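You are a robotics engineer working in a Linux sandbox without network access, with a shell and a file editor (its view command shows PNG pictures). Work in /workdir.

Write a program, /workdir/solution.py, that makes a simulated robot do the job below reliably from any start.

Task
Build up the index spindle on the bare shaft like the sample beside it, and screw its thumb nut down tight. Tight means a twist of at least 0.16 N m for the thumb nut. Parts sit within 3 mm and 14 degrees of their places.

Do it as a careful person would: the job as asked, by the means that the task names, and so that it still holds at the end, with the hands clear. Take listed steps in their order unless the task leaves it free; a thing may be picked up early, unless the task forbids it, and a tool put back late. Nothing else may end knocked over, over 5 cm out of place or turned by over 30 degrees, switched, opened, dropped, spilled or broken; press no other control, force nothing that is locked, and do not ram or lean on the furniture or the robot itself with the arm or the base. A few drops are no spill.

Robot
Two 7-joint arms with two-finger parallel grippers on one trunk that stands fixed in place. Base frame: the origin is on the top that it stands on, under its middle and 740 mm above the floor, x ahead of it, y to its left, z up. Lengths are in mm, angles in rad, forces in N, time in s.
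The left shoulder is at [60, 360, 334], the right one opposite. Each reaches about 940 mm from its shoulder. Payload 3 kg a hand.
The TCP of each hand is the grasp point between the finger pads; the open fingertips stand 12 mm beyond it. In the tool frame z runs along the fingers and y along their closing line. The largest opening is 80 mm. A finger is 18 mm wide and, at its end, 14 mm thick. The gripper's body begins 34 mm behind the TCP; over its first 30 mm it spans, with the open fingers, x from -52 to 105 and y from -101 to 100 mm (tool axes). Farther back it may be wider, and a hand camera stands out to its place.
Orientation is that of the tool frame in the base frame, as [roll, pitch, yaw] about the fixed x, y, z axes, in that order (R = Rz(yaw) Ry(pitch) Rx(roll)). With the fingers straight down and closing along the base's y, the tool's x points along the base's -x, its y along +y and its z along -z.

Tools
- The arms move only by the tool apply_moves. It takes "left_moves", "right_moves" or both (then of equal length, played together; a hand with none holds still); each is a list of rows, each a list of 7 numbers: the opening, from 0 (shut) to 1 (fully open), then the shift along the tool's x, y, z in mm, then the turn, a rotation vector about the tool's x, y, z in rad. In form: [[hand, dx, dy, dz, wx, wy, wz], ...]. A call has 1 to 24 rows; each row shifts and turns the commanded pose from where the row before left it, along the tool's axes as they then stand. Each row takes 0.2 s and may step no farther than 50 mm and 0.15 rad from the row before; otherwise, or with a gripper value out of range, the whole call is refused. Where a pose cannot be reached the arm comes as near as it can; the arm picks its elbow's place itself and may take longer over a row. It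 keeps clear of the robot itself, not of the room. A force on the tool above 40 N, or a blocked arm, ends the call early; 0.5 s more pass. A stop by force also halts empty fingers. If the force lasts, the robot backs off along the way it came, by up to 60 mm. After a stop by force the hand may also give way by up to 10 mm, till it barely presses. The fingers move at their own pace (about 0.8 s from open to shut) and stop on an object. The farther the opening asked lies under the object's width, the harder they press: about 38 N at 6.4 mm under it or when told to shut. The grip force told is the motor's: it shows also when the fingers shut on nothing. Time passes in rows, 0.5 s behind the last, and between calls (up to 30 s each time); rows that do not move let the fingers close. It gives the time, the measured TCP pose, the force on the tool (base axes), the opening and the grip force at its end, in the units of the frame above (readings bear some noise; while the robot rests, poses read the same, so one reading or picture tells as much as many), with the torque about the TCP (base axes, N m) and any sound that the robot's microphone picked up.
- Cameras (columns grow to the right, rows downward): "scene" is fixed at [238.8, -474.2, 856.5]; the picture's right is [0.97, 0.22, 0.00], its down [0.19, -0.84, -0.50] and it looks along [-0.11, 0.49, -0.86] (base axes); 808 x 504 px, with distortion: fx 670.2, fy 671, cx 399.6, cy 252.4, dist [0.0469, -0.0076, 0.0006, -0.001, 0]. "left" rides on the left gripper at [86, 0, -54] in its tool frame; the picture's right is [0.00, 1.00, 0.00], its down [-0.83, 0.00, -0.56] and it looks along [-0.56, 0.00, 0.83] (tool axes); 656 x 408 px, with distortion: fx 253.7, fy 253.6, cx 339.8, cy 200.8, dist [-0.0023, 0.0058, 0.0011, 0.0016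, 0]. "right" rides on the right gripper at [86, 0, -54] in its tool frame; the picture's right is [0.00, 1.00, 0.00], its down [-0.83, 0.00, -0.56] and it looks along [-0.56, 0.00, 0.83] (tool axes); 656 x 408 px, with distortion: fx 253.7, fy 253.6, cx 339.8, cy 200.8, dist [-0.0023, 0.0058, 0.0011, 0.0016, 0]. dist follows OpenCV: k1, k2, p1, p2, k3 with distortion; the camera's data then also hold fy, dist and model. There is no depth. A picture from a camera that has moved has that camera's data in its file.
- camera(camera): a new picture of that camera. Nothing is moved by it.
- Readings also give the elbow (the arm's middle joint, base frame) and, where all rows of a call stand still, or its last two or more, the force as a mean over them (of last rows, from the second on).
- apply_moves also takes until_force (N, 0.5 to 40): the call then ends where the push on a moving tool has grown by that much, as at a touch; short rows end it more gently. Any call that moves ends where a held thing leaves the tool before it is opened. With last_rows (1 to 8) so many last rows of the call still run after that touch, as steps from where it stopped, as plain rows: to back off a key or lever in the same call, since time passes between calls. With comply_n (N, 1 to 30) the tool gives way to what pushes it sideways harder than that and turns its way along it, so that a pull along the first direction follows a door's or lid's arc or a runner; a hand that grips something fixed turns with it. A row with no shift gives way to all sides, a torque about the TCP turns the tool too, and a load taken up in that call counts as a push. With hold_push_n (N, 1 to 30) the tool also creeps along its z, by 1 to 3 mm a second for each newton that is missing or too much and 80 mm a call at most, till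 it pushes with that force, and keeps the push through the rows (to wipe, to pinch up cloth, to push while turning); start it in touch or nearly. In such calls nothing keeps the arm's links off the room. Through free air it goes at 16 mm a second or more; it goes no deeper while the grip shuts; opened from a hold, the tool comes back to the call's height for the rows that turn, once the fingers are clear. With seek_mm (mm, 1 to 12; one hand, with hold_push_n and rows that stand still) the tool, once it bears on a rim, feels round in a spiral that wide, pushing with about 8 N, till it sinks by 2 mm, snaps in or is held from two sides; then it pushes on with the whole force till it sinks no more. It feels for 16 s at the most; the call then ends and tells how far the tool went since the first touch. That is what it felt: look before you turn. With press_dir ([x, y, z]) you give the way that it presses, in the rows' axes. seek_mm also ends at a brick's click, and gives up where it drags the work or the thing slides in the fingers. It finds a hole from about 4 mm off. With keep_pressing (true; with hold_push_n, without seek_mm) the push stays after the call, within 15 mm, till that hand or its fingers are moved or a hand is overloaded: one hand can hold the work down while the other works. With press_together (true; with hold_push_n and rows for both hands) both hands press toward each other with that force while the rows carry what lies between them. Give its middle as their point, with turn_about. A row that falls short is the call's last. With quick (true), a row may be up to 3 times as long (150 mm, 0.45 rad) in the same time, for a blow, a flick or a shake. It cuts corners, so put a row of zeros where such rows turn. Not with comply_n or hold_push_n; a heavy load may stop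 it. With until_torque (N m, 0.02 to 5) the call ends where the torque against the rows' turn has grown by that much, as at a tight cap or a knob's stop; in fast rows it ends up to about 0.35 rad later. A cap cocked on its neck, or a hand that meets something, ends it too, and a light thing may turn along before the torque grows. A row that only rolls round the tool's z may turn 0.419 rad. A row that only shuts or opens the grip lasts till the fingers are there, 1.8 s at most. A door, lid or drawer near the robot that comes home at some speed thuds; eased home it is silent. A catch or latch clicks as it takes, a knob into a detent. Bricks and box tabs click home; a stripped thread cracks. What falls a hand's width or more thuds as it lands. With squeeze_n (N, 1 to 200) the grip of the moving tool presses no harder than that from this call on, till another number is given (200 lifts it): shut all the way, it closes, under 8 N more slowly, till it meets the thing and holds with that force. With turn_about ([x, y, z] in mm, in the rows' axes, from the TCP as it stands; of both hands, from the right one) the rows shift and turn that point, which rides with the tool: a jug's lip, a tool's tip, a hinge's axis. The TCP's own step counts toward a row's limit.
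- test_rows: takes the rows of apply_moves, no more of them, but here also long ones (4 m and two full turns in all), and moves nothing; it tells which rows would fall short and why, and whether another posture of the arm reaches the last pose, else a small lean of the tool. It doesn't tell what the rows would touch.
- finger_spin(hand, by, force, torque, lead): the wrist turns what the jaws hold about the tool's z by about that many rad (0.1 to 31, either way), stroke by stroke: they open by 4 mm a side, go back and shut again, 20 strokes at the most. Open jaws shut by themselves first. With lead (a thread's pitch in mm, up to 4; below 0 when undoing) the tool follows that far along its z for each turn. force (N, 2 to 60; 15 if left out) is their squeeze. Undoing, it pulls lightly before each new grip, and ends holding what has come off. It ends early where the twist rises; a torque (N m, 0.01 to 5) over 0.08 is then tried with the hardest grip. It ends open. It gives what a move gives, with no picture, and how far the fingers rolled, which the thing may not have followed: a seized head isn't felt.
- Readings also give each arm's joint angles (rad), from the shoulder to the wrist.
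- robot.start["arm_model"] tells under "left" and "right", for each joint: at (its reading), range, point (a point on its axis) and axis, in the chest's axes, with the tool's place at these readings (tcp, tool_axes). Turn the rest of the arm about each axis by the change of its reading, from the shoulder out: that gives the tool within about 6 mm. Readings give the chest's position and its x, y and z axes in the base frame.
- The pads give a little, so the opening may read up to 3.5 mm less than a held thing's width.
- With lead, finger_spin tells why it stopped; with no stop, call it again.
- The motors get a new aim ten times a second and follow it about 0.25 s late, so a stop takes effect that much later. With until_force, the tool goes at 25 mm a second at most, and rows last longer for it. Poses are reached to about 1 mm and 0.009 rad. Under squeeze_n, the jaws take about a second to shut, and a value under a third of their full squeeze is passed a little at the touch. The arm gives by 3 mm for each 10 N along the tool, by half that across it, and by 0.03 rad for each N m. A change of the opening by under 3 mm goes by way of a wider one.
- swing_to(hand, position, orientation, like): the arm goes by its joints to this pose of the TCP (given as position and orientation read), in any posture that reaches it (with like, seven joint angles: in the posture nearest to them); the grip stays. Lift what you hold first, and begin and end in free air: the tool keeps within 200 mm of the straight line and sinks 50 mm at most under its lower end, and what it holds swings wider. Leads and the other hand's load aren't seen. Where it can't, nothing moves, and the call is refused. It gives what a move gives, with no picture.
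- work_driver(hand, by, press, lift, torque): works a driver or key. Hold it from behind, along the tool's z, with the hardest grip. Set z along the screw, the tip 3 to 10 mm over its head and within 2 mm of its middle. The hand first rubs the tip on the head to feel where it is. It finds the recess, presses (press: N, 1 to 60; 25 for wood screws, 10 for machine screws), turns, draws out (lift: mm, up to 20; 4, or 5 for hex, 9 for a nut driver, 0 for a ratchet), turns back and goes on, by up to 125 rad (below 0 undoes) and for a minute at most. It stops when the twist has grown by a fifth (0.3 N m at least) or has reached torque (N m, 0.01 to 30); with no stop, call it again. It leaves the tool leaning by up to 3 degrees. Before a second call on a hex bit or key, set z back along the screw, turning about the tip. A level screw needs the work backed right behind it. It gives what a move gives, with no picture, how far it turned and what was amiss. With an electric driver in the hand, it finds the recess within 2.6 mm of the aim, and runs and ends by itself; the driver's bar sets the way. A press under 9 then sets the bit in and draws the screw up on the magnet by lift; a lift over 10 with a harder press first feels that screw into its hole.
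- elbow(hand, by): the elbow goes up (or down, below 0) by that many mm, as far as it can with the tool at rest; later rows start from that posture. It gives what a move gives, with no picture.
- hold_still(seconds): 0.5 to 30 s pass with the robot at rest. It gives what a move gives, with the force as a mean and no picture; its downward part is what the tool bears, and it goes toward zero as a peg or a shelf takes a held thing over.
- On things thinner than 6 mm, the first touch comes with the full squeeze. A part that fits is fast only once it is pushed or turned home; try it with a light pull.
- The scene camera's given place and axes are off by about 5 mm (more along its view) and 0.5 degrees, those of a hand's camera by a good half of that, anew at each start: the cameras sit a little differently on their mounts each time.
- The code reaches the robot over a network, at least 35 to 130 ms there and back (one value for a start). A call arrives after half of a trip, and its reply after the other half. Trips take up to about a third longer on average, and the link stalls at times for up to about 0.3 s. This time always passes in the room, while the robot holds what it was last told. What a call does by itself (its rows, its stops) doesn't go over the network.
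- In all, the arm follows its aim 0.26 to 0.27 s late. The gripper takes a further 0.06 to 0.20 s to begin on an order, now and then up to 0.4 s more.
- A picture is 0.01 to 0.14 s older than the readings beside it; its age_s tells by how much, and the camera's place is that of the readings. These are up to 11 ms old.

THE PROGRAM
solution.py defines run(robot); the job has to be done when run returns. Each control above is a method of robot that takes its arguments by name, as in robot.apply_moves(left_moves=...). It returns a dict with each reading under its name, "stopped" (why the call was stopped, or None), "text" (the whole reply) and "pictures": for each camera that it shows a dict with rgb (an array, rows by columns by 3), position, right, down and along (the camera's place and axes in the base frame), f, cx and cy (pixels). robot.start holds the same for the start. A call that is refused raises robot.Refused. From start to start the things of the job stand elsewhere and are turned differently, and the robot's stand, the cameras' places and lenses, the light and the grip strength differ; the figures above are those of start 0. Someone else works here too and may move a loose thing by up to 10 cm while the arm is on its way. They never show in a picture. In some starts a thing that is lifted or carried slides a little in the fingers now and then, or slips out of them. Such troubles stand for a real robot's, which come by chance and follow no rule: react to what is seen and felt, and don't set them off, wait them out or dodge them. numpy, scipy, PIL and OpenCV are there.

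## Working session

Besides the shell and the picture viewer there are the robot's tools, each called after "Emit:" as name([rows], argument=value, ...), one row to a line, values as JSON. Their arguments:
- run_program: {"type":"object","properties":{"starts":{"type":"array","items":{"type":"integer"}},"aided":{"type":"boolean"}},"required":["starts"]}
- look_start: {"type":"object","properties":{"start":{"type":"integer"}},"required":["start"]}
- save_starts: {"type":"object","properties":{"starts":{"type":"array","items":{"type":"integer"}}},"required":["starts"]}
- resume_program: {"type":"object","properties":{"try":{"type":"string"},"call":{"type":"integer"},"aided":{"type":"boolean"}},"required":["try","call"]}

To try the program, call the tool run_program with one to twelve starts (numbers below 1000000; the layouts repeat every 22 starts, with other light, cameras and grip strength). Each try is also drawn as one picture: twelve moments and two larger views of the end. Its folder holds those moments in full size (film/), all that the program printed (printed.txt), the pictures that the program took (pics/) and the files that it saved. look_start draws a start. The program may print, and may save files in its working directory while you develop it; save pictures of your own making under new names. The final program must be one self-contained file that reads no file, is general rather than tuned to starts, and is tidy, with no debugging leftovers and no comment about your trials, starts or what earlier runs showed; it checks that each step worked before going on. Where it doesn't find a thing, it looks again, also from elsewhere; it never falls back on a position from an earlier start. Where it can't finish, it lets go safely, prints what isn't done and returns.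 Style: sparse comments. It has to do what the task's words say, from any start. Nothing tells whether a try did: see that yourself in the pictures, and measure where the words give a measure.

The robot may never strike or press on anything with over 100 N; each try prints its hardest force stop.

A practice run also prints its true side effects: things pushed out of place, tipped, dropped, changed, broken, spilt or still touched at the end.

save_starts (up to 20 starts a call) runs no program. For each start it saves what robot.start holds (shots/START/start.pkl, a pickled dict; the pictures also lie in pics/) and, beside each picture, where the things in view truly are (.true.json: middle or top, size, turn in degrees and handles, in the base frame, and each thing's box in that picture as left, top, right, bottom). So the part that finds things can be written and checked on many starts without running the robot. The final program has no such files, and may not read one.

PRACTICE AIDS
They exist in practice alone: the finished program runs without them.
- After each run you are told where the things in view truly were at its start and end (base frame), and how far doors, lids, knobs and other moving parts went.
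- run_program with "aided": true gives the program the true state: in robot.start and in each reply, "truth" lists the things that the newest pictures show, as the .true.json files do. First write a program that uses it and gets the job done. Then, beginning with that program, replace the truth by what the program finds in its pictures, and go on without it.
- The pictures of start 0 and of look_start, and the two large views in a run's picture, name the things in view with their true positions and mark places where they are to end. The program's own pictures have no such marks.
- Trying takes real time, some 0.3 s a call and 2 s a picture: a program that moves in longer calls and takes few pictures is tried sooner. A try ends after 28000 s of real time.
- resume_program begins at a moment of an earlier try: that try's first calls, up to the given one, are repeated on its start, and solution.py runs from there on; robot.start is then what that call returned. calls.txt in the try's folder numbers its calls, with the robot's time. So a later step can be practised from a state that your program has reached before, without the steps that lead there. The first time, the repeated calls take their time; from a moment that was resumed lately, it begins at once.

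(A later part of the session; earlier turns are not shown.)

```bash
cd /workdir/dev; cat s_kin.py s_see.py
```

```text
"""Builds the index spindle like its sample and tightens the thumb nut."""
from contextlib import suppress
from dataclasses import dataclass
from functools import cached_property, partial
from itertools import permutations, product

import cv2
import numpy as np
from scipy import ndimage
from scipy.optimize import least_squares
from scipy.spatial.transform import Rotation

# ---------------------------------------------------------------- arm model

HANDS = ("left", "right")
OTHER = {"left": "right", "right": "left"}
SIDE = {"left": 1.0, "right": -1.0}
SHOULDER = {h: np.array([60.0, 360.0 * SIDE[h], 334.0]) for h in HANDS}
SIGN = {"left": np.array([-1.0, 1, -1, 1, -1, 1, -1]), "right": np.ones(7)}
Q_LO = np.array([-2.862, -1.728, -2.862, 0.105, -2.862, -0.576, -3.648])
Q_HI = np.array([2.862, 1.728, 2.862, 3.037, 2.862, 3.124, 2.077])
LEVER = np.array([500.0, 550, 400, 500, 220, 240, 110])
UPPER = np.array([82.5, 0, 316])
FORE = np.array([-82.5, 0, 384])
WRIST_OFFSET, TOOL_LENGTH = 88.0, 207.0
CAMERA_AT, CAMERA_ALONG = np.array([86.0, 0, -54]), np.array([-0.56, 0, 0.83])
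UP = np.array([0.0, 0, 1])
PARK = np.array([-1.57, 0.1, 0, 1.75, 0, 1.6, 0])


def rot(axis, angle):
    c, s = np.cos(angle), np.sin(angle)
    i, j = (axis + 1) % 3, (axis + 2) % 3
    R = np.zeros(np.shape(angle) + (3, 3))
    R[..., axis, axis] = 1
    R[..., i, i] = R[..., j, j] = c
    R[..., i, j], R[..., j, i] = -s, s
    return R


def wrap(angle):
    return (angle + np.pi) % (2 * np.pi) - np.pi


def rotvec(R):
    return Rotation.from_matrix(R).as_rotvec()


def turned(vector):
    return Rotation.from_rotvec(vector).as_matrix()


def compose(a, b):
    return a[0] + a[1] @ b[0], a[1] @ b[1]


def relative(a, b):
    """The pose b in the frame of the pose a."""
    return a[1].T @ (b[0] - a[0]), a[1].T @ b[1]


def tool_axes(yaw, pitch=0.0):
    """Fingers down, the camera looking toward `yaw`; a positive pitch raises the camera."""
    return rot(2, yaw) @ np.diag([-1.0, 1, -1]) @ rot(1, pitch)


def forward(hand, q):
    """Axes and origins of the links; the last of each is the tool's."""
    a = np.asarray(q, float) * SIGN[hand]
    R = [rot(2, a[..., 0])]
    for j in range(1, 7):
        R.append(R[-1] @ rot(1 if j % 2 else 2, a[..., j]))
    shoulder = np.broadcast_to(SHOULDER[hand], a.shape[:-1] + (3,))
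    elbow = shoulder + R[2] @ UPPER
    wrist = elbow + R[3] @ FORE
    flange = wrist - WRIST_OFFSET * R[5][..., 0]
    return R, [shoulder, shoulder, elbow, elbow, wrist, flange, flange + TOOL_LENGTH * R[6][..., 2]]


def tool_pose(hand, q):
    R, at = forward(hand, q)
    return at[6], R[6]


def limit_room(q):
    return np.minimum(q - Q_LO, Q_HI - q).min(-1)


def postures(hand, p, R, step=0.05):
    """All joint solutions for a tool pose, sampled along the last joint."""
    q7 = np.arange(Q_LO[6], Q_HI[6], step) * SIGN[hand][6]
    R6 = R @ rot(2, -q7)
    wrist = p - TOOL_LENGTH * R[:, 2] + WRIST_OFFSET * R6[:, :, 0]
    v = np.einsum("nji,nj->ni", R6, SHOULDER[hand] - wrist)
    a, b = np.linalg.norm(UPPER), np.linalg.norm(FORE)
    c = (a * a + b * b - (v * v).sum(1)) / (2 * a * b)
    q4 = np.pi + np.arcsin(UPPER[0] / a) - np.arcsin(FORE[0] / b) - np.arccos(np.clip(c, -1, 1))
    u = -FORE - rot(1, -q4) @ UPPER
    sine = -v[:, 1] / u[:, 0]
    real = (abs(c) < 1) & (abs(sine) < 1)
    first = np.arcsin(np.clip(sine, -1, 1))
    middle, found = (Q_LO + Q_HI) / 2, []
    for q5 in (first, np.pi - first):
        q6 = np.arctan2(u[:, 0] * np.cos(q5), u[:, 2]) - np.arctan2(v[:, 0], v[:, 2])
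        R3 = R6 @ rot(1, -q6) @ rot(2, -q5) @ rot(1, -q4)
        for s in (1, -1):
            q1 = np.arctan2(s * R3[:, 1, 2], s * R3[:, 0, 2])
            q2 = s * np.arccos(np.clip(R3[:, 2, 2], -1, 1))
            q3 = np.arctan2(s * R3[:, 2, 1], -s * R3[:, 2, 0])
            q = wrap(np.stack([q1, q2, q3, q4, q5, q6, q7], 1) * SIGN[hand] - middle) + middle
            found.append(q[real & (limit_room(q) > 0)])
    return np.concatenate(found)


def follow(hand, q, p, R, rounds=4):
    """The joints after a short tool move to (p, R) with the least joint motion."""
    q = np.array(q, float)
    for _ in range(rounds):
        axes, at = forward(hand, q)
        w = np.stack([axes[j][..., 1 if j % 2 else 2] * SIGN[hand][j] for j in range(7)], -2)
        pivots = np.stack([at[j] for j in (0, 0, 0, 2, 4, 4, 5)], -2)
        J = np.concatenate([np.cross(w, at[6][..., None, :] - pivots) / 300, w], -1)
        spin = 0.5 * np.cross(np.swapaxes(axes[6], -1, -2), np.swapaxes(R, -1, -2)).sum(-2)
        error = np.concatenate([(p - at[6]) / 300, spin], -1)
        gram = np.swapaxes(J, -1, -2) @ J + 1e-4 * np.eye(6)
        q = q + (J @ np.linalg.solve(gram, error[..., None]))[..., 0]
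    return q


# ---------------------------------------------------------------- clearance and paths

def ball_row(a, b, n, radius):
    return [[*c, radius] for c in np.linspace(a, b, n)]


LINK_BALLS = [np.array(b, float) for b in (
    [[0, -75, 0, 56], [0, -45, -70, 56], [0, 0, 0, 58]],
    [[0, 75, 0, 56], [0, 45, 70, 56]] + ball_row([0, 0, 120], [0, 0, 240], 3, 58),
    ball_row([0, -57, 0], [0, 57, 0], 3, 57) + [[-50, 35, -45, 57]],
    [[-50, -35, 45, 57]] + ball_row([-82.5, 0, 90], [-82.5, 0, 180], 3, 57),
    [[0, 40, -160, 45], [0, 72, -115, 35], [0, 85, -65, 34], [0, 78, 0, 53], [0, 15, 0, 52]],
    [[0, 0, -35, 50], [45, 0, -15, 50], [88, -8, 0, 50], [0, 0, 25, 48]],
    [[0, 0, -135, 46], [45, -45, -135, 26], [45, 45, -135, 26], [-36, 0, -62, 22], [92, 0, -64, 20], [0, 0, -8, 30]]
    + ball_row([0, -72, -65], [0, 72, -65], 5, 34))]
RADII = np.concatenate([b[:, 3] for b in LINK_BALLS])
LINK = np.concatenate([[j] * len(b) for j, b in enumerate(LINK_BALLS)])
HAND_BODY = np.array(
    [[0, 0, -150, 46], [45, -45, -135, 26], [45, 45, -135, 26], [0, 0, -100, 32], [92, 0, -64, 19]]
    + [[28 * np.cos(a), 28 * np.sin(a), -125, 17] for a in np.arange(8) * np.pi / 4]
    + ball_row([36, 0, -93], [70, 0, -77], 4, 8) + ball_row([0, 30, -84], [0, 72, -84], 3, 24)
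    + [b for x in (-12, 12) for b in ball_row([x, -95, -40], [x, 95, -40], 17, 6)]
    + [b for z in (-52, -69, -86) for b in ball_row([0, -84, z], [0, 84, z], 11, 18.5)]
    + [[-45, y, z, 9] for y in (-10, 10) for z in (-52, -64, -76)])
FINGER = np.array([[x, y, z, 6.5] for x in (-3.5, 3.5) for y, z in ((7, 6), (7, -3), (13, -14), (20, -26))])
POLE, PLATE = (0, 0, 19, 2000), ([-105, -26, 86], [73, 26, 110])
FEET = [(0, 0, 51, 47), (0, 0, 47, 66), (0, 0, 33, 90)] + [post for x, y, _ in SHOULDER.values() for post in (
    (x, y, 105, 151), (x, y, 66, 334), (x - 62, y, 0, 16, (93, 95)), (x - 60, y, 0, 75, (80, 80)))]


def hand_balls(opening):
    finger = FINGER + [0, opening / 2, 0, 0]
    return np.vstack([HAND_BODY, finger, finger * [1, -1, 1, 1]])


def arm_balls(hand, q):
    R, at = forward(hand, np.atleast_2d(q))
    return np.concatenate([at[j][:, None] + b[:, :3] @ R[j].transpose(0, 2, 1) for j, b in enumerate(LINK_BALLS)], 1)


def to_post(c, x, y, radius, top, half=(0, 0), yaw=0.0):
    """Distance to an upright cylinder, or to a slab with the given half sides and rounded by `radius`."""
    across = c[..., :2] - (x, y)
    if any(half):
        across = np.maximum(abs(across @ rot(2, yaw)[:2, :2]) - half, 0)
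    side, above = np.hypot(across[..., 0], across[..., 1]) - radius, c[..., 2] - top
    return np.hypot(np.maximum(side, 0), np.maximum(above, 0)) + np.minimum(np.maximum(side, above), 0)


def to_box(c, low, high):
    d = np.maximum(low - c, c - np.array(high))
    return np.linalg.norm(np.maximum(d, 0), axis=-1) + np.minimum(d.max(-1), 0)


def between_balls(a, ra, b, rb):
    square = (a * a).sum(-1)[..., None] + (b * b).sum(-1)[..., None, :] - 2 * a @ np.swapaxes(b, -1, -2)
    return (np.sqrt(np.maximum(square, 0)) - ra[:, None] - rb).min((-1, -2))


class Space:
    """What one arm has to keep clear of: the room, the robot and the things (see to_post)."""

    def __init__(self, hand, other_q, wall, things, opening):
        self.hand, self.wall, self.things, self.balls = hand, wall, things, hand_balls(opening)
        other = arm_balls(OTHER[hand], other_q)[0]
        near = abs(other[:, 1]) < 560
        self.other, self.other_radii = other[near], RADII[near]

    def cell(self, c):
        """Distance to the wall, the robot's post and the room's far sides."""
        return np.minimum.reduce([self.wall - c[..., 0], c[..., 0] + 400, 1030 - abs(c[..., 1]), to_post(c, *POLE),
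                                  np.maximum(540 - abs(c[..., 1]), c[..., 2] - 330), to_box(c, *PLATE)])

    def hand_room(self, p, R):
        c = p[..., None, :] + self.balls[:, :3] @ np.swapaxes(R, -1, -2)
        floor = c[..., 2] + 99 * (np.arange(len(self.balls)) >= len(HAND_BODY))
        d = np.minimum.reduce([self.cell(c), floor] + [to_post(c, *post) for post in FEET + self.things])
        return (d - self.balls[:, 3]).min(-1)

    def arm_room(self, q):
        """The least distance of the arm above the hand to anything, with some allowance."""
        c = arm_balls(self.hand, q)
        upper, near, far = (LINK >= 1) & (LINK <= 5), LINK <= 1, LINK >= 4
        above = c[..., 2] - np.where(far, 0, 100)
        low = far & (c[..., 2] - RADII < 150) & upper
        if low.any():
            above[low] = np.minimum.reduce([above[low]] + [to_post(c[low], *post) for post in FEET + self.things])
        columns = [to_post(c[:, far], x, y, 58, z) for x, y, z in SHOULDER.values()]
        return np.minimum.reduce([
            (np.minimum(self.cell(c[:, upper]), above[:, upper]) - RADII[upper]).min(1) - 8,
            (np.minimum(*columns) - RADII[far]).min(1) - 4,
            between_balls(c[:, far], RADII[far], c[:, near], RADII[near]),
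            between_balls(c[:, LINK >= 2], RADII[LINK >= 2], self.other, self.other_radii) - 13])

    def travel_room(self, q):
        """The least distance to anything, with the tool well above the bench and the joints off their limits."""
        p, R = tool_pose(self.hand, q)
        return np.minimum.reduce([self.hand_room(p, R), self.arm_room(q), p[:, 2] - 45, 400 * limit_room(q) + 10])


def joint_distance(a, b):
    return np.linalg.norm((a - b) * LEVER, axis=-1)


def plan_path(space, start, goal, rng, margin):
    """Joint waypoints from start to goal (two growing trees, then shortcuts), or None."""
    ends = np.array([start, goal])
    at_ends = space.travel_room(ends) - 2

    def free_part(a, b):
        q = np.linspace(a, b, int(joint_distance(a, b) / 14) + 2)[1:]
        need = np.minimum(margin, (at_ends + 0.06 * joint_distance(q[:, None], ends)).min(1))
        bad = np.flatnonzero(space.travel_room(q) < need)
        return (b, True) if not len(bad) else (q[bad[0] - 3] if bad[0] >= 5 else None, False)

    def sample():
        kind, end = rng.random(), ends[rng.integers(2)]
        if kind < 0.3:
            lean, bend = rng.uniform([-1.05, 2.4], [-0.75, 2.7])  # folded back, so that it can pass the wall
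            return np.array([rng.uniform(-1.2, 1.2), lean, 0, bend, 0, np.pi - lean - bend, end[6] / 2])
        if kind < 0.65:
            p = rng.uniform([100, -350, 150], [380, 350, 520])
            q = postures(space.hand, p, tool_axes(rng.uniform(-np.pi, np.pi)), 0.15)
            if len(q):
                return q[np.argmin(joint_distance(q, end) + rng.uniform(0, 900, len(q)))]
        q = start + rng.random() * (goal - start) + rng.normal(size=7) * rng.uniform(0.1, 0.8)
        return np.clip(q, Q_LO + 0.05, Q_HI - 0.05)

    def grow(tree, target):
        nearest = min(tree, key=lambda branch: joint_distance(branch[-1], target))
        q, arrived = free_part(nearest[-1], target)
        if q is not None:
            tree.append(nearest + [q])
        return q, arrived

    if free_part(start, goal)[1]:
        return [start, goal]
    trees = [[start]], [[goal]]
    for n in range(400):
        q, _ = grow(trees[n % 2], sample())
        if q is not None and grow(trees[1 - n % 2], q)[1]:
            path = trees[0][-1] + trees[1][-1][-2::-1]
            break
    else:
        return None
    for _ in range(40):
        if len(path) < 3:
            break
        i, j = sorted(rng.choice(len(path) - 1, 2, replace=False))
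        a, b = (path[k] + rng.random() * (path[k + 1] - path[k]) for k in (i, j))
        if free_part(a, b)[1]:
            path = path[:i + 1] + [a, b] + path[j + 1:]
    short = [path.pop(0)]
    while path:
        k = next((k for k in range(len(path) - 1, 0, -1) if free_part(short[-1], path[k])[1]), 0)
        short.append(path[k])
        path = path[k + 1:]
    return short



# ---------------------------------------------------------------- pictures

FINGER_OUTLINE = ([(0, 12.5), (15, 12.5), (15, -6), (0, -6)], [(15, 12.5), (4, -6), (11, -27), (28, -27)],
                  [(0, -26), (28, -26), (28, -40), (0, -40)])
COLOURS = {"mat": (0, 0, 0), "grey": (0.26, 0.12, 0.04), "black": (0.24, 0.22, -0.1), "brown": (0.45, 0.03, -0.14),
           "red": (0.9, 0.11, -0.06), "yellow": (0.38, -0.45, 0), "blue": (-0.11, 0.5, -0.04)}


@dataclass
class Mount:
    """A camera's place and axes (right, down, along) on what carries it, with the correction found for them."""
    position: np.ndarray
    axes: np.ndarray
    error: np.ndarray

    @classmethod
    def given(cls, picture, tool):
        axes = Rotation.from_matrix(np.stack([picture[k] for k in ("right", "down", "along")], 1)).as_matrix()
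        return cls(*relative(tool, (picture["position"], axes)), np.zeros(6))


class View:
    """A picture without distortion. For a hand's camera, `opening` tells where the fingers block the sight."""

    def __init__(self, picture, mount, tool, opening=None):
        self.mount, self.tool, self.edge_maps = mount, tool, {}
        self.K = np.array([[picture["f"], 0, picture["cx"]], [0, picture["fy"], picture["cy"]], [0, 0, 1]], float)
        size = picture["rgb"].shape[1::-1]
        source = cv2.initUndistortRectifyMap(self.K, np.array(picture["dist"], float), None, self.K, size, cv2.CV_32FC2)[0]
        self.rgb = cv2.remap(picture["rgb"].astype(np.float32), source, None, cv2.INTER_CUBIC, borderMode=cv2.BORDER_REPLICATE)
        self.free = ((source > 1) & (source < np.subtract(size, 2))).all(2).astype(np.uint8)
        if opening is not None:
            pieces = [[(x, side * (opening / 2 + y), z) for x in (-10, 10) for y, z in outline]
                      for side in (-1, 1) for outline in FINGER_OUTLINE]
            for corners in pieces + [list(product((-18, 18), (-100, 100), (-33, -60)))]:
                self.cover(self.free, tool[0] + corners @ tool[1].T)
            self.free = cv2.erode(self.free, np.ones((5, 5)))

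    def camera(self):
        given = compose(self.tool, (self.mount.position, self.mount.axes))
        return compose(given, (self.mount.error[:3], turned(self.mount.error[3:])))

    def pixels(self, points):
        p, R = self.camera()
        seen = (points - p) @ (self.K @ R.T).T
        return seen[..., :2] / np.maximum(seen[..., 2:], 1)
< truncated lines 337-355 >
... - light[..., 1], 0.12 * light[..., 1]])
        green = (tone[..., 0] < -0.15) & (abs(tone[..., 1] + 0.13) < 0.15)
        tone -= np.median(tone[green], 0) if green.sum() > 500 else (-0.27, -0.13, 0.56)
        return np.argmin([((tone - colour) ** 2).sum(2) for colour in COLOURS.values()], 0)

    def shows(self, colour):
        return (self.colours == list(COLOURS).index(colour)) * self.free

    def edge_match(self, pixels, normals, blur):
        """How clearly edges with these normals show at the pixels (about 1 if they do), and if the sight is free."""
        if blur not in self.edge_maps:
            grey = self.rgb.mean(2, keepdims=True)
            smooth = cv2.GaussianBlur(grey + 2 * (self.rgb - grey), (0, 0), 0.6)
            gx, gy = (cv2.Scharr(smooth, -1, dx, 1 - dx) for dx in (1, 0))
            power = (gx * gx + gy * gy).sum(2)
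            level = cv2.GaussianBlur(power, (0, 0), 2.5) + 12 * np.median(power)
            field = np.dstack([(gx * gx - gy * gy).sum(2), 2 * (gx * gy).sum(2)]) * (self.free / level / 2)[..., None]
            field = cv2.GaussianBlur(field, (0, 0), blur) * np.hypot(1, blur) if blur else field
            self.edge_maps[blur] = np.dstack([field, self.free]).astype(np.float32)
        c, s, free = np.moveaxis(sample(self.edge_maps[blur], pixels), -1, 0)
        x, y = normals[..., 0], normals[..., 1]
        return np.clip((x * x - y * y) * c + 2 * x * y * s, -0.2, 1.5) * free, free


def sample(image, pixels):
    pixels = np.clip(pixels, -9, 9999).astype(np.float32)
    return cv2.remap(image, pixels, None, cv2.INTER_LINEAR)


# ---------------------------------------------------------------- shapes

UPRIGHT = np.diag([3, 3, 0, 0, 0, 0.3])[[0, 1, 5]]
ANY_WAY = np.diag([3, 3, 1.5, 0.25, 0.25, 0.3])


def ring(radius, z, angles):
    return np.stack([radius * np.cos(angles), radius * np.sin(angles), z + 0 * angles], -1)


class Shape:
    """The edges of a part made of round solids (radius, bottom, top, half angle); the bore's flat faces along x."""

    def __init__(self, solids, bore, flat=None, slots=None, waist=0.0):
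        self.pieces, self.solids, self.keyed = [], solids, flat is not None
        self.height = max(solid[2] for solid in solids)
        for r, low, high, spread in solids:
            angles = np.pi + np.linspace(-spread, spread, int(spread * (6 + r / 5)) + 1)
            out = ring(1, 0, (angles[1:] + angles[:-1]) / 2)
            for z, face in ((high, UP), (low, -UP)):
                if not any(wider > r and a <= z <= b and whole == np.pi for wider, a, b, whole in solids):
                    self.add(ring(r, z, angles), face, out)
                for side in (-1, 1) if spread < np.pi else ():
                    angle = np.pi + side * spread
                    self.add(ring(np.linspace(solids[0][0], r, 6), z, np.full(6, angle)), face, side * ring(1, 0, angle + np.pi / 2))
        for z, face in ((self.height, UP), (0, -UP)):
            corner = np.arccos((flat or bore) / bore)
            hole = ring(bore, z, np.linspace(corner, 2 * np.pi - corner, 17))
            self.add(np.vstack([hole, np.linspace(hole[-1], hole[0], 7)[1:]]) if flat else hole, face, face)
            for angle, side in product(np.arange(8) * np.pi / 4 if slots else (), (-1, 1)):
                self.add(np.array([[x, side * slots[2], min(z, solids[1][2])] for x in slots[:2]]) @ rot(2, angle).T, face, face)
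        self.points, self.steps, self.first, self.second = map(np.concatenate, zip(*self.pieces))
        self.flanks = np.array([(r - waist, low + t * (high - low), side, (high - low) / 4) for r, low, high, _ in solids
                                for t in (0.2, 0.4, 0.6, 0.8) for side in (-1, 1) if high - low > 3]).T
        self.steps = np.vstack([self.steps, np.outer(self.flanks[3], UP)])
        self.middle, self.size = (self.points.min(0) + self.points.max(0)) / 2, np.ptp(self.points[:, 0]) / 2
        self.cloud = np.vstack([ring(radius, z, np.pi + np.linspace(-spread, spread, int(spread * radius / 2) + 2))
                                for r, low, high, spread in solids for radius in np.arange(r, 7, -4) for z in (low, high)])

    def add(self, line, first, second):
        """An edge between two faces with these normals."""
        steps = np.diff(line, axis=0)
        self.pieces.append((line[1:] - steps / 2, steps, first + 0 * steps, second + 0 * steps))

    def seen_from(self, eye):
        """For many eyes, the points of the edges and of the flanks' outlines, and which of them show."""
        r, z, side, _ = self.flanks
        away, way = np.hypot(eye[:, :1], eye[:, 1:2]), np.arctan2(eye[:, 1:2], eye[:, :1])
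        flanks = ring(r, z, way + side * np.arccos(r / np.maximum(away, r)))
        points = np.hstack([np.broadcast_to(self.points, (len(eye), *self.points.shape)), flanks])
        first, second = (eye @ normal.T > (self.points * normal).sum(1) for normal in (self.first, self.second))
        shown = np.hstack([first | second, away > r])
        (px, py, pz), (x, y, z) = np.moveaxis(points, -1, 0), np.moveaxis(eye[:, None] - points, -1, 0)
        nearest = -(px * x + py * y) / (x * x + y * y + 1e-6)
        for r, low, high, spread in self.solids if len(self.solids) > 1 else ():
            a, b = (low + 0.1 - pz) / (z + 1e-6), (high - 0.1 - pz) / (z + 1e-6)
            enter, leave = np.maximum(np.minimum(a, b), 0), np.maximum(a, b)
            t = np.clip(nearest, enter, leave)
            distance = np.hypot(px + t * x, py + t * y)
            shown &= (leave < 0) | (distance > r - 0.3) | (-px - t * x < np.cos(spread) * distance)
        return points, shown

    def outline(self, view, at, R):
        """For many poses, the edges' pixels, their normals in the picture and their lengths (mm) where they show."""
        eye, axes = view.camera()
        points, shown = self.seen_from(np.einsum("ni,nij->nj", eye - at, R))
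        to_picture = (view.K @ axes.T @ R).transpose(0, 2, 1)
        seen = points @ to_picture + ((at - eye) @ axes @ view.K.T)[:, None]
        pixels, steps = seen[..., :2] / np.maximum(seen[..., 2:], 1), self.steps @ to_picture
        dx, dy = np.moveaxis(steps[..., :2] - pixels * steps[..., 2:], -1, 0) / view.K[0, 0]
        length = np.hypot(dx, dy) + 1e-6
        return pixels, np.stack([dy / length, -dx / length], -1), length * shown

    def evidence(self, views, at, R, blur=0):
        """For many poses, the length of the edges in sight and how much of it the pictures bear out."""
        total = 0
        for view in views:
            pixels, normals, length = self.outline(view, at, R)
            match, free = view.edge_match(pixels, normals, blur)
            total += (np.array([free, match]) * length).sum(-1)
        return total

    def score(self, views, at, R, blur=0):
        length, found = self.evidence(views, at, R, blur)
        return found - 0.3 * length

    def clearness(self, views, pose):
        length, found = self.evidence(views, pose[0][None], pose[1][None])[:, 0]
        return found / (length + 20)

    def moved(self, pose, by):
        R = turned(by[..., 3:]) @ pose[1]
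        return pose[0] + by[..., :3] + (pose[1] - R) @ self.middle, R

    def refine(self, views, pose, spread, reaches=(3, 2, 1.5, 1.2, 1, 1, 1, 1)):
        """Draws the edges to those in the pictures. `spread` has a likely shift and turn for each freedom."""
        x, trials = np.zeros(len(spread)), 0.01 * np.eye(len(spread) + 1, len(spread), -1)
        for reach in reaches:
            stiffness, pull, offsets = np.eye(len(x)), -x, reach * np.linspace(-2.5, 2.5, 21)
            for view in views:
                pixels, normals, length = self.outline(view, *self.moved(pose, (x + trials) @ spread))
                slope = ((pixels[1:] - pixels[0]) * normals[0]).sum(-1) / 0.01
                match = view.edge_match(pixels[0] + offsets[:, None, None] * normals[0], normals[0], 0)[0]
                odds = np.maximum(match, 0) ** 3 * np.exp(-0.5 * (offsets[:, None] / reach) ** 2)
                sure = odds.max(0) / (odds.max(0) + 0.1)
                weighted = slope * length[0] * sure / reach ** 2
                stiffness += weighted @ slope.T
                pull += weighted @ (offsets @ odds / (odds.sum(0) + 1e-9))
            x = x + np.linalg.solve(stiffness, pull)
        return self.moved(pose, x @ spread)

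    def best(self, views, at, R, spread, blur, count):
        """Refines the most promising of many poses and gives the best."""
        chunks = np.array_split(np.arange(len(at)), len(at) // 400 + 1)
        scores = np.concatenate([self.score(views, at[k], R[k], blur) for k in chunks])
        poses = []
        for _ in range(count):
            k = np.argmax(scores)
            poses.append(self.refine(views, (at[k], R[k]), spread, (1.5 * blur, blur, 0.7 * blur + 0.3, 1.2, 1, 1)))
            scores[(np.linalg.norm(at - at[k], axis=1) < 3) & ((R * R[k]).sum(1)[:, 0 if self.keyed else 2::2].min(1) > 0.97)] -= 1e3
        best = poses[np.argmax(self.score(views, *map(np.array, zip(*poses))))]
        return self.refine(views, self.best_turn(views, self.refine(views, best, spread)), spread, (1,) * 8)

    def best_turn(self, views, pose):
        """The pose turned about the part's own axis so that the flat of the bore fits best."""
        R = pose[1] @ rot(2, np.radians(np.arange(0, 360 if self.keyed else 1, 1.5)))
        scores = self.score(views, np.tile(pose[0], (len(R), 1)), R)
        return pose[0], R[np.argmax(ndimage.gaussian_filter1d(scores, 2, mode="wrap"))]

    def search(self, views, spot, levels, rng, tipped):
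        """The pose of a part that shows round the spot and rests on one of the levels, upright or in any way."""
        n = 5000 if tipped else 700
        tilt = np.where(rng.random(n) < 0.5, rng.choice([np.pi / 2, np.pi], n), np.arccos(rng.uniform(-1, 1, n))) * tipped
        R = rot(2, rng.uniform(0, 2 * np.pi, n)) @ rot(1, tilt) @ rot(2, rng.uniform(0, 2 * np.pi, n))
        height = rng.choice(levels, n) - (R[:, 2] @ (self.points - self.middle).T).min(1)
        eye = views[0].camera()[0]
        middle = eye + np.outer((height - eye[2]) / (spot[2] - eye[2]), spot - eye) + rng.normal(size=(n, 3)) * (3, 3, 0)
        blur = np.clip(round(2 * views[0].K[0, 0] / np.linalg.norm(spot - eye)), 1, 4)
        return self.best(views, middle - R @ self.middle, R, ANY_WAY if tipped else UPRIGHT, blur, 30 if tipped else 8)


# ---------------------------------------------------------------- finding things

SCREWS = np.array([(x, y, 23.2) for x in (-28, 28) for y in (-38, 38)])


def grid(low, high, z, step):
    x, y = np.mgrid[low[0]:high[0] + step / 2:step, low[1]:high[1] + step / 2:step]
    return np.dstack([x, y, np.full_like(x, z)])


def bench_grid(z, step):
    return grid((-100.0, -520.0), (520.0, 520.0), z, step)


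def placed(points, place):
    return points @ rot(2, place[2]).T + (*place[:2], 0)


def screw_likeness(view, points):
    """How much each point of a level grid looks like a bright screw head on a black plate."""
    step, pixels = points[1, 0, 0] - points[0, 0, 0], view.pixels(points)
    r = step * np.hypot(*np.mgrid[-int(6 / step):int(6 / step) + 1, -int(6 / step):int(6 / step) + 1])
    grey = np.pad(sample(view.rgb.mean(2), pixels), len(r) // 2, "edge")
    likeness = cv2.matchTemplate(grey, np.exp(-((r - 2) / 1.4) ** 2).astype(np.float32), cv2.TM_CCOEFF_NORMED)
    black = cv2.blur(sample(view.shows("black").astype(np.float32), pixels), (int(16 / step) | 1,) * 2)
    return likeness * (black > 0.5) * (cv2.blur(sample(view.shows("grey").astype(np.float32), pixels), r.shape) > 0.03)


def find_plates(views):
    """The places (x, y, turn) of the black base plates, known by their screws."""
    points = bench_grid(SCREWS[0, 2], 1.0)
    seen = np.max([screw_likeness(view, points) for view in views], 0)
    seen = cv2.GaussianBlur(cv2.dilate((seen > 0.7).astype(np.float32), np.ones((5, 5))), (0, 0), 2)
    turns = np.pi + np.radians(np.arange(-90, 90, 2))
    votes = np.array([sum(np.roll(seen, -corner.round().astype(int)[:2], (0, 1)) for corner in placed(SCREWS, (0, 0, turn)))[::2, ::2]
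                      for turn in turns])
    plates = []
    while votes.max() > 2.1:
        k, i, j = np.unravel_index(votes.argmax(), votes.shape)
        plates.append(np.array([*points[2 * i, 2 * j, :2], turns[k]]))
        votes[:, np.linalg.norm(points[::2, ::2, :2] - plates[-1][:2], axis=2) < 80] = 0
    return plates


def screw_pixels(view, plate, reach):
    """The numbers and the pixels of those screws of a plate that show within `reach` mm of where they are expected."""
    found = []
    for n, screw in enumerate(placed(SCREWS, plate)):
        points = grid(screw - reach - 8, screw + reach + 8, screw[2], 0.4)
        likeness, points = screw_likeness(view, points)[20:-20, 20:-20], points[20:-20, 20:-20]
        peak = np.linalg.norm(points - points.reshape(-1, 3)[likeness.argmax()], axis=2) < 2
        if likeness.max() > 0.75:
            weight = peak * np.maximum(likeness - 0.9 * likeness.max(), 0)
            found.append((n, view.pixels((points * weight[..., None]).sum((0, 1)) / weight.sum())))
    return found


def adjust(views, plate, reach, mount=None):
    """The plate's place by its screws in the views; with a mount, that is corrected too. None if too few show."""
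    sightings = [(view, n, pixel) for view in views for n, pixel in screw_pixels(view, plate, reach)]
    if len(sightings) < (10 if mount else 2):
        return None
    likely = np.array([3, 3, 0.05, 2, 2, 4, 0.005, 0.005, 0.005])[:9 if mount else 3]

    def misses(x):
        if mount:
            mount.error = x[3:] * likely[3:]
        screws = placed(SCREWS, plate + x[:3] * likely[:3])
        return np.concatenate([view.pixels(screws[n]) - pixel for view, n, pixel in sightings] + [0.15 * x])

    x = least_squares(misses, np.zeros(len(likely)), loss="soft_l1", f_scale=0.3).x
    return plate + x[:3] * likely[:3] if np.median(abs(misses(x))) < 0.6 else None


def find_wall(views):
    """How far ahead the mat ends, if that is seen."""
    points = bench_grid(0.0, 2.0)
    mat, wall = (sum(sample(view.shows(colour), view.pixels(points)).sum(1) for view in views) for colour in ("mat", "grey"))
    ends = np.flatnonzero((mat[:-4] > 60) & (mat[4:] < 0.1 * mat[:-4]) & (wall[4:] > 60))
    return points[ends[-1] + 1, 0, 0] if len(ends) else None


def spots_of(view, mask, radius):
    """The middles of the patches of about this radius (mm) in the mask, as points a little above the bench."""
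    points = bench_grid(9.0, 2.0)
    flat = sample(mask.astype(np.float32), view.pixels(points))
    patch = cv2.GaussianBlur(flat, (0, 0), 0.3 * radius) - cv2.GaussianBlur(flat, (0, 0), 0.7 * radius)
    peaks = (patch == ndimage.maximum_filter(patch, int(radius))) & (patch > 0.15)
    return points[peaks][np.argsort(-patch[peaks])[:4]]
```

```bash
cd /workdir/dev; cat s_plan.py
```

```text
def trace(poses, step=20.0, turn=0.12):
    """Evenly spaced poses along the straight legs between the given ones."""
    out = [poses[0]]
    for (a, A), (b, B) in zip(poses, poses[1:]):
        w = rotvec(A.T @ B)
        n = int(max(np.linalg.norm(b - a) / step, np.linalg.norm(w) / turn)) + 1
        out += [(a + (b - a) * t, A @ turned(w * t)) for t in np.arange(1, n + 1) / n]
    return out


def plain_postures(hand, p, R):
    """Solutions that don't twist the upper arm or the wrist round or reach behind the post, thinned out."""
    q = postures(hand, p, R, 0.017)
    elbow, wrist = (forward(hand, q)[1][j] * (1, SIDE[hand], 1) for j in (2, 4))
    in_front = (wrist[:, 1] > 0) | (np.cross(elbow, wrist)[:, 2] < 0)
    q = q[in_front & (abs(q[:, 2]) < 2.4) & (abs(q[:, 4]) < 2.1) & (q[:, 0] > -1.0) & (limit_room(q) > 0.04)]
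    return q[np.unique(np.round(q[:, [0, 2, 4]] / 0.2), axis=0, return_index=True)[1]]


def twist(q):
    return np.maximum(abs(q[:, 2]) - 1.2, 0) + np.maximum(abs(q[:, 4]) - 1.0, 0)


def is_parked(q):
    return joint_distance(q, PARK) < 200


AMPLE = 20.0


def rate(space, poses, q=None, merit=AMPLE, least=1.0):
    """Follows the poses from the postures q (by default from all). Gives the first and last joints and
    the merit, about the least room in mm, which is -inf for the postures that don't come up to `least`."""
    poses = trace(poses)
    hand_room = space.hand_room(*map(np.array, zip(*poses))).min()
    if q is None:
        q = plain_postures(space.hand, *poses[0]) if 2 * hand_room >= least else np.empty((0, 7))
    first, q = q, q.copy()
    merit = np.minimum(merit, np.full(len(q), 2 * hand_room))
    for pose in poses:
        merit[merit < least] = -np.inf
        alive = np.isfinite(merit)
        if not alive.any():
            break
        j = q[alive] = follow(space.hand, q[alive], *pose, 2)
        merit[alive] = np.minimum.reduce([merit[alive], space.arm_room(j), 140 * limit_room(j) - 3, 22 - 6 * twist(j)])
    return first, q, np.where(merit < least, -np.inf, merit)


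# ---------------------------------------------------------------- the things

TIP, SHOULDER_TOP, COLLAR_TOP = 112.0, 97.0, 36.0
BASE_HALF, BASE_TOP = (40.0, 50.0), 20.0
HOVER, CARRY = 50.0, TIP + 14
PALM_LIMIT = TIP - 29
LABEL = np.array(list(product((39.0, 43.0), (-47.0, 47.0), (0.0, 32.0))))  # on the sample's base
PITCH, NUT_OPENING, STROKE = 1.25, 42.0, 2.4


@dataclass(eq=False)
class Part:
    name: str
    colour: str
    shape: Shape
    tips: float  # how far the fingertips stay above the underside
    reversible: bool = False
    seat: float = 0.0
    pose: tuple = None  # at the middle of the underside; None while it isn't known where the part is
    fitted: bool = False
    set_downs: int = 0
    failed: tuple = ()  # the places, hands and tool axes with which it couldn't be taken
    doubted: bool = False

    @property
    def centre(self):
        return self.pose[0] + self.pose[1][:, 2] * self.shape.height / 2

    @property
    def upright(self):
        return self.pose[1][2, 2] > 0.99

    @property
    def flat(self):
        return np.arctan2(self.pose[1][1, 0], self.pose[1][0, 0])

    def cloud(self, pose=None):
        at, R = pose or self.pose
        return at + self.shape.cloud @ R.T

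    def rule_out(self, plan):
        self.failed += ((self.centre, plan.hand, plan.grasp.axes),)

    def has_failed(self, hand, grasp):
        return any(hand == h and np.trace(R.T @ grasp.axes) > 2.9 and np.linalg.norm(at - self.centre) < 10 for at, h, R in self.failed)

    def seated(self, plate):
        return np.array([*plate[:2], self.seat]), rot(2, plate[2])

    def posts(self, pose=None):
        at, R = pose or self.pose
        if R[2, 2] > 0.99:
            sectors = [(r, min(spread, np.pi / 2), top) for r, _, top, spread in self.shape.solids]
            return [(*(at - r * np.cos(spread) * R[:, 0])[:2], r * np.sin(spread), at[2] + top + 1) for r, spread, top in sectors]
        cloud = self.cloud(pose)
        middle = (cloud.min(0) + cloud.max(0))[:2] / 2
        return [(*middle, np.linalg.norm(cloud[:, :2] - middle, axis=1).max(), cloud[:, 2].max())]


def spindle_parts():
    whole = np.pi
    return [Part("pulley", "grey", Shape([(19.2, 0, 20, whole)], 6.2, 4.8, waist=1.8), 7.0, reversible=True),
            Part("disc", "grey", Shape([(12, 0, 13.8, whole), (27.5, 0, 1.6, whole)], 6.2, 4.8, (19.5, 25, 1.15)), 4.5),
            Part("spacer", "blue", Shape([(11.1, 0, 14, whole)], 6.25), 3.0, reversible=True),
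            Part("flag", "red", Shape([(12, 0, 13.8, whole), (27.8, 0, 1.5, whole / 3)], 6.2, 4.8), 4.5),
            Part("thumb nut", "yellow", Shape([(13.95, 4, 14, whole), (8, 0, 4, whole)], 4.35), 3.0)]


def stack(parts):
    """Gives the parts their seats on the shaft in this order, from the bottom up."""
    for n, part in enumerate(parts):
        part.seat = COLLAR_TOP + sum(round(below.shape.height) for below in parts[:n])
    return list(parts)


def backed(pose, by=HOVER):
    return pose[0] - by * pose[1][:, 2], pose[1]


def at_height(pose, z):
    return np.array([*pose[0][:2], z]), pose[1]


def yaw_of(R):
    return np.arctan2(-R[0, 1], R[1, 1])


@dataclass(eq=False)
class Grasp:
    axes: np.ndarray
    offset: np.ndarray  # of the TCP from the part's centre
    width: float
    slant: float = 1.0  # the way in: 0 from straight above, 1 along the fingers

    @classmethod
    def upright(cls, part, R, shift=0.0, rise=0.0, slant=1.0):
        offset = shift * R[:, 0] - 6 * R[:, 2]
        offset[2] = part.tips + rise - part.shape.height / 2 - 12 * R[2, 2] + 9 * abs(R[2, 0])
        return cls(R, offset, 2 * part.shape.solids[0][0], slant)

    @property
    def opening(self):
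        return self.width + 16

    def way_out(self, part):
        """The poses at the part, hovering over it and at carrying height."""
        p, R = part.centre + self.offset, self.axes
        out = -R[:, 2] * [self.slant, self.slant, 1]
        hover = p + HOVER * out / np.linalg.norm(out), R
        hang = p[2] - part.pose[0][2] if part.upright else 40
        return [(p, R), hover, at_height(hover, max(CARRY + hang, hover[0][2]))]

    def held(self, part):
        return relative((part.centre + self.offset, self.axes), part.pose)

    def bite(self, part):
        """The length over which an upright part lies well between the pads."""
        heights = np.arange(part.shape.solids[0][1], part.shape.height, 0.25) - part.shape.height / 2
        x, _, z = ((np.outer(heights, UP) - self.offset) @ self.axes).T
        return 0.25 * ((abs(x) < 7) & (abs(z - 3.5) < 8)).sum()

    def following(self, part, before):
        """This grasp for a part that was thought to lie at another pose; None if the two differ much."""
        old, new = before[1][:, 2], part.pose[1][:, 2]
        shift = np.linalg.norm(part.centre - before[0] - old * part.shape.height / 2)
        new = new * (np.sign(old @ new) if part.reversible else 1)
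        tilt = turned(np.cross(old, new))
        return Grasp(tilt @ self.axes, tilt @ self.offset, self.width, self.slant) if shift < 15 and old @ new > 0.98 else None


def righting(part, held):
    """The tool's pitch that sets a held part down best, and how far the part is then left leaning."""
    axis = held[1][:, 2]
    wanted = (np.arctan2(axis[0], -axis[2]) + 1.15) % (np.pi if part.reversible else 2 * np.pi) - 1.15
    pitch = np.clip(wanted, -0.55, np.clip(wanted - 0.5, 0.8, 1.5))
    return pitch, abs(wanted - pitch)


def rest_height(part, held, R):
    """The TCP's height at which a held part touches the bench, and the least that the hand needs."""
    return -(part.cloud(held) @ R[2]).min(), 3 + (HAND_BODY[:, 3] - HAND_BODY[:, :3] @ R[2]).max()


@dataclass
class Plan:
    merit: float
    hand: str
    grasp: Grasp
    direct: bool  # to the shaft, or else to a spot on the bench where it can be taken anew
    joints: np.ndarray  # at carrying height over the part
    over: tuple
    down: tuple


class Bench:
    """What is known of the work place, and the ways that follow from it."""

    def __init__(self, wall):
        self.parts, self.wall = stack(spindle_parts()), wall
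        self.rng = np.random.default_rng(0)
        self.spindle = self.sample = None  # x, y and the way that the shaft's flat faces

    def things(self, without=None, shaft=True):
        if self.spindle is None:
            return [(200, 0, 0, TIP + 10, (250, 450))]
        (x, y, yaw), (u, v, way) = self.spindle, self.sample
        things = [(x, y, 0, BASE_TOP + 1, BASE_HALF, yaw), (x, y, 18, COLLAR_TOP), (u, v, 1, BASE_TOP + 4, BASE_HALF, way)]
        things += [(*placed(LABEL, self.sample).mean(0)[:2], 0, LABEL[-1, 2], np.ptp(LABEL[:, :2], axis=0) / 2, way)]
        things += [(*screw[:2], 3.5, screw[2]) for screw in placed(SCREWS, self.spindle)] + [(x, y, 6, TIP)] * shaft
        things += [(*axis, r + 2.5, top + 2) for part in self.parts for *axis, r, top in part.posts(part.seated(self.sample))]
        return things + [post for part in self.parts if part.pose and part is not without for post in part.posts()]

    def move_spindle(self, place):
        """Enters the spindle's place, taking along what is on it."""
        old, new = ((np.array([x, y, 0]), rot(2, flat)) for x, y, flat in (self.spindle, place))
        for part in self.parts:
            if part.pose and self.on_shaft(part):
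                part.pose = compose(new, relative(old, part.pose))
        self.spindle = place

    def space(self, hand, opening, without=None, shaft=True):
        return Space(hand, PARK, self.wall, self.things(without, shaft), opening)

    def on_shaft(self, part):
        return np.linalg.norm(part.pose[0][:2] - self.spindle[:2]) < 10

    def is_home(self, part):
        """Whether the part is on its seat; the nut only has to rest on its thread."""
        top = TIP - 3 if part.seat > SHOULDER_TOP else part.seat + 2.5
        return self.on_shaft(part) and part.upright and part.seat - 4 < part.pose[0][2] < top

    def levels(self, spot):
        """The heights on which a part may rest round this spot."""
        return [0.0] + [BASE_TOP for x, y, yaw in (self.spindle, self.sample) if to_post(spot, x, y, 0, TIP, BASE_HALF, yaw) < 15]

    def has_room(self, part, pose):
        """Whether a loose part could lie at this pose."""
        cloud = part.cloud(pose)
        solids = FEET[:1] + [post for x, y, yaw in (self.spindle, self.sample)
                             for post in ((x, y, 0, BASE_TOP, BASE_HALF, yaw), (x, y, 18, COLLAR_TOP))]
        borne = cloud[:, 2].min() < 5 or len(self.levels(cloud.mean(0))) > 1
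        return borne and cloud[:, 0].max() < self.wall + 12 and min(to_post(cloud, *solid).min() for solid in solids) > -6

    def fixtures(self):
        """Point clouds of what isn't loose but has the colours of the parts."""
        drums = [(0, 0, 53, 0, 66)] + [(*plate[:2], *size) for plate in (self.spindle, self.sample)
                                       for size in ((20, BASE_TOP, COLLAR_TOP), (8, COLLAR_TOP, TIP))]
        angles = np.arange(12) * np.pi / 6
        clouds = [np.vstack([ring(r, z, angles) for z in heights]) + (x, y, 0) for x, y, r, *heights in drums]
        clouds.append(placed(LABEL, self.sample))
        return clouds + [part.cloud(part.seated(plate)) for part in self.parts for plate in [self.sample] + [self.spindle] * part.fitted]

    def free_spots(self, part):
        """A few clear places in the open part of the bench between the spindle and the wall, the best first."""
        middle = np.array([(self.spindle[0] + self.wall) / 2 - 20, 0, 0])
        spots = middle + np.mgrid[-80:41:20, -200:201:20, :1].reshape(3, -1).T
        clear = np.minimum.reduce([to_post(spots, *thing) for thing in self.things(part)])
        cost = np.linalg.norm(spots - middle, axis=1) + 8 * np.maximum((70 if part.upright else 100) - clear, 0)
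        cost += 8 * np.maximum(125 - np.linalg.norm(spots[:, :2] - self.spindle[:2], axis=1), 0)
        chosen = []
        for k in np.argsort(cost):
            if len(chosen) < 5 and clear[k] > 45 and all(np.linalg.norm(spots[k] - spot) > 55 for spot in chosen):
                chosen.append(spots[k])
        return chosen

    def onto_shaft(self, part, held, flat):
        """The tool's poses over the shaft and at its lowest, for the held part upright and facing `flat`."""
        R = rot(2, flat) @ held[1].T
        pose = (*self.spindle[:2], 0) - R @ held[0], R
        return at_height(pose, pose[0][2] + CARRY), at_height(pose, max(pose[0][2] + part.seat, PALM_LIMIT))

    def endings(self, part, grasp, direct):
        """The ways (over, down) in which a part taken with this grasp may be brought to its goal."""
        held, yaw = grasp.held(part), yaw_of(grasp.axes)
        needed = [self.spindle[2] - part.flat] if part.shape.keyed and part.upright else []
        if direct:
            return [self.onto_shaft(part, held, part.flat + turn) for turn in needed or (0.0, 1.4, -1.4)]
        pitch, left = righting(part, held)
        pitch = pitch if left < 1.25 else np.arcsin(grasp.axes[2, 0])
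        heights = grasp.way_out(part)[2][0][2], max(rest_height(part, held, tool_axes(yaw, pitch)))
        turns = needed + [0.0, 0.7, -0.7, 1.4, -1.4] + ([] if part.upright else [2.1, -2.1, 2.8, -2.8])
        return [[(spot + z * UP, tool_axes(yaw + turn, pitch)) for z in heights] for spot, turn in product(self.free_spots(part), turns)]

    def ways(self, part, hand, grasp, direct, least, q=None):
        """The plans for taking the part with this grasp, from above or from the hovering postures q."""
        space = self.space(hand, grasp.opening, part, shaft=not self.on_shaft(part))
        at, hover, up = grasp.way_out(part)
        first, last, merit = rate(space, [up] * (q is None) + [hover, at, hover, up], q, least=least)
        if not np.isfinite(merit).any():
            return
        ending = self.space(hand, grasp.opening, part, shaft=not direct)
        for over, down in self.endings(part, grasp, direct):
            if 2 * ending.hand_room(*down) < least:
                continue
            _, joints, total = rate(space, [up, over], last, merit, least)
            total = rate(ending, [over, down, backed(down)], joints, total, least)[2]
            for k in np.flatnonzero(np.isfinite(total)):
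                yield Plan(total[k], hand, grasp, direct, first[k], over, down)
            least = max(least, total.max() + 1.5)
            if least > merit.max():
                return

    def usual_grasps(self, part, joints):
        """(cost, hand, grasp, direct) for an upright part."""
        options, on_shaft = [], self.on_shaft(part)
        pitches = (0.0,) if on_shaft else (0.0, 0.25, -0.25, 0.5, -0.45)
        for hand, pitch, yaw in product(HANDS, pitches, np.radians(np.arange(0, 360, 10))):
            grasp = Grasp.upright(part, tool_axes(yaw, pitch))
            cost = 20 * abs(pitch) + 3 * is_parked(joints[hand]) - 0.2 * np.trace(tool_pose(hand, joints[hand])[1].T @ grasp.axes)
            options.append((cost + 10 + 8 * part.set_downs, hand, grasp, False))
            if 0 <= pitch < 0.3 and not on_shaft:
                options.append((cost, hand, grasp, True))
        return options

    def hand_room(self, part, grasps):
        """For many grasps, the hand's room at the part and on its way up."""
        space, room = self.space("right", max(grasp.opening for grasp in grasps), part), np.full(len(grasps), np.inf)
        for leg in range(3):
            hopeful = np.flatnonzero(room > -3)
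            for chunk in np.array_split(hopeful, len(hopeful) // 500 + 1) if len(hopeful) else ():
                poses = zip(*(grasps[k].way_out(part)[leg] for k in chunk))
                room[chunk] = np.minimum(room[chunk], space.hand_room(*map(np.array, poses)))
        return room

    def tight_grasps(self, part):
        """Options for an upright part in a narrow place: the roomiest grasps of each direction, bred from random ones."""
        low, high = [-np.pi, -0.6, -5, 0, 0], [np.pi, 1.0, 5, 6, 2]
        draws = self.rng.uniform(low, high, (3000, 5))
        for spread in (1, 0.6, 0.3, 0):
            grasps = [Grasp.upright(part, tool_axes(*draw[:2]), *draw[2:]) for draw in draws]
            room, bite = self.hand_room(part, grasps), np.array([grasp.bite(part) for grasp in grasps])
            costs = 5 * np.maximum(4 - bite, 0) - 0.3 * bite - 2 * np.minimum(room, 5)
            order = np.argsort(costs)
            kept = order[np.sort(np.unique(np.round(draws[order, :2] / 0.15), axis=0, return_index=True)[1])[:120]]
            offspring = np.repeat(draws[kept], 12, 0) + spread * self.rng.normal(0, (0.08, 0.08, 2, 1.5, 0.4), (12 * len(kept), 5))
            draws = np.vstack([draws[kept], np.clip(offspring, low, high)])
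        return [(costs[k], hand, grasps[k], False) for k in kept if room[k] > 0.5 and bite[k] >= 4 for hand in HANDS]

    def tipped_grasps(self, part, rights):
        """Options for a part that isn't upright: those from which it can be righted, or those that only move it."""
        (at, P), grasps, costs = part.pose, [], []
        solids = [solid for solid in part.shape.solids if solid[3] == np.pi and solid[0] > 10]
        for spin, pitch, across, deep, share in self.rng.uniform([-np.pi, -0.6, -5, 0, 0.3], [np.pi, 0.8, 5, 9, 0.7], (9000, 5)):
            closing, (radius, low, high, _) = P @ ring(1, 0, spin), solids[self.rng.integers(len(solids))]
            if abs(closing[2]) > 0.12 or len(grasps) > 2500:
                continue
            R = tool_axes(np.arctan2(-closing[0], closing[1]), pitch)
            R = turned(np.cross(R[:, 1], closing)) @ R
            p = at + P[:, 2] * (low + share * (high - low)) - R @ (across, 0, deep)
            grasp = Grasp(R, p - part.centre, 2 * radius)
            x, y, z = part.cloud(grasp.held(part)).T
            in_the_way = (z < -28) | (abs(y) > radius + 0.5) & (abs(x) < 10.5) & (z < 13.5)
            fingertips = p[2] + 12 * R[2, 2] - 9 * abs(R[2, 0]) - (radius + 22) * abs(R[2, 1])
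            tool_pitch, left = righting(part, grasp.held(part))
            if fingertips > 2 and not in_the_way.any() and (left < 1.25) == rights:
                touch, needed = rest_height(part, grasp.held(part), tool_axes(0, tool_pitch))
                grasps.append(grasp)
                costs.append(0.3 * abs(across) + 0.3 * abs(deep - 4) + 20 * abs(closing[2]) + 3 * abs(pitch)
                             + rights * (30 * max(left - 0.6, 0) + 3 * left + 0.1 * max(needed - touch, 0)))
        if not grasps:
            return []
        room = self.hand_room(part, grasps)
        costs = costs - 2 * np.minimum(room, 4) + 1e3 * (room <= 0.5)
        return [(costs[k], hand, grasps[k], False) for k in np.argsort(costs)[:200] if room[k] > 0.5 for hand in HANDS]

    def choose(self, part, joints, options, enough):
        """The plan with the best merit for its cost; the search ends once no more than `enough` can be won."""
        best, best_score = None, -np.inf
        for cost, hand, grasp, direct in sorted(options, key=lambda option: option[0]):
            least = max(1.0, best_score + cost + 1.5)
            if least > enough:
                break
            if not part.has_failed(hand, grasp):
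                for plan in self.ways(part, hand, grasp, direct, least):
                    score = plan.merit - cost - 0.0005 * joint_distance(plan.joints, joints[hand])
                    if score > best_score:
                        best, best_score = plan, score
        return best

    def plan(self, part, joints):
        """A good way to take the part, near the arms' present joints if possible, or None."""
        if not part.upright:
            return (self.choose(part, joints, self.tipped_grasps(part, True), 6)
                    or self.choose(part, joints, self.tipped_grasps(part, False), 6))
        plans = [self.choose(part, joints, self.usual_grasps(part, joints), AMPLE)]
        if not (plans[0] and plans[0].merit > 6 or self.on_shaft(part)):
            plans.append(self.choose(part, joints, self.tight_grasps(part), 9))
        return max(filter(None, plans), key=lambda plan: plan.merit, default=None)

    def spinning_postures(self, spot, joints):
        """Hands and joints for hovering over the nut, to go down round it and roll back by a stroke; the best first."""
        options = []
        for hand, yaw in product(HANDS, np.arange(12) * np.pi / 6):
            poses = [(spot + z * UP, tool_axes(yaw + share * STROKE)) for z, share in ((50, 0), (0, 0), (0, 0.5), (0, 1))]
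            q, _, merit = rate(self.space(hand, NUT_OPENING, self.parts[-1], shaft=False), poses)
            costs = 6 * abs(q[:, 2]) + 20 * q[:, 3] + 3 * is_parked(joints[hand]) - 3 * np.cos(yaw + STROKE / 2) - merit
            options += [(costs[k], hand, q[k]) for k in np.argsort(costs)[:1] if merit[k] > 0]
        return [option[1:] for option in sorted(options, key=lambda option: option[0])]
```

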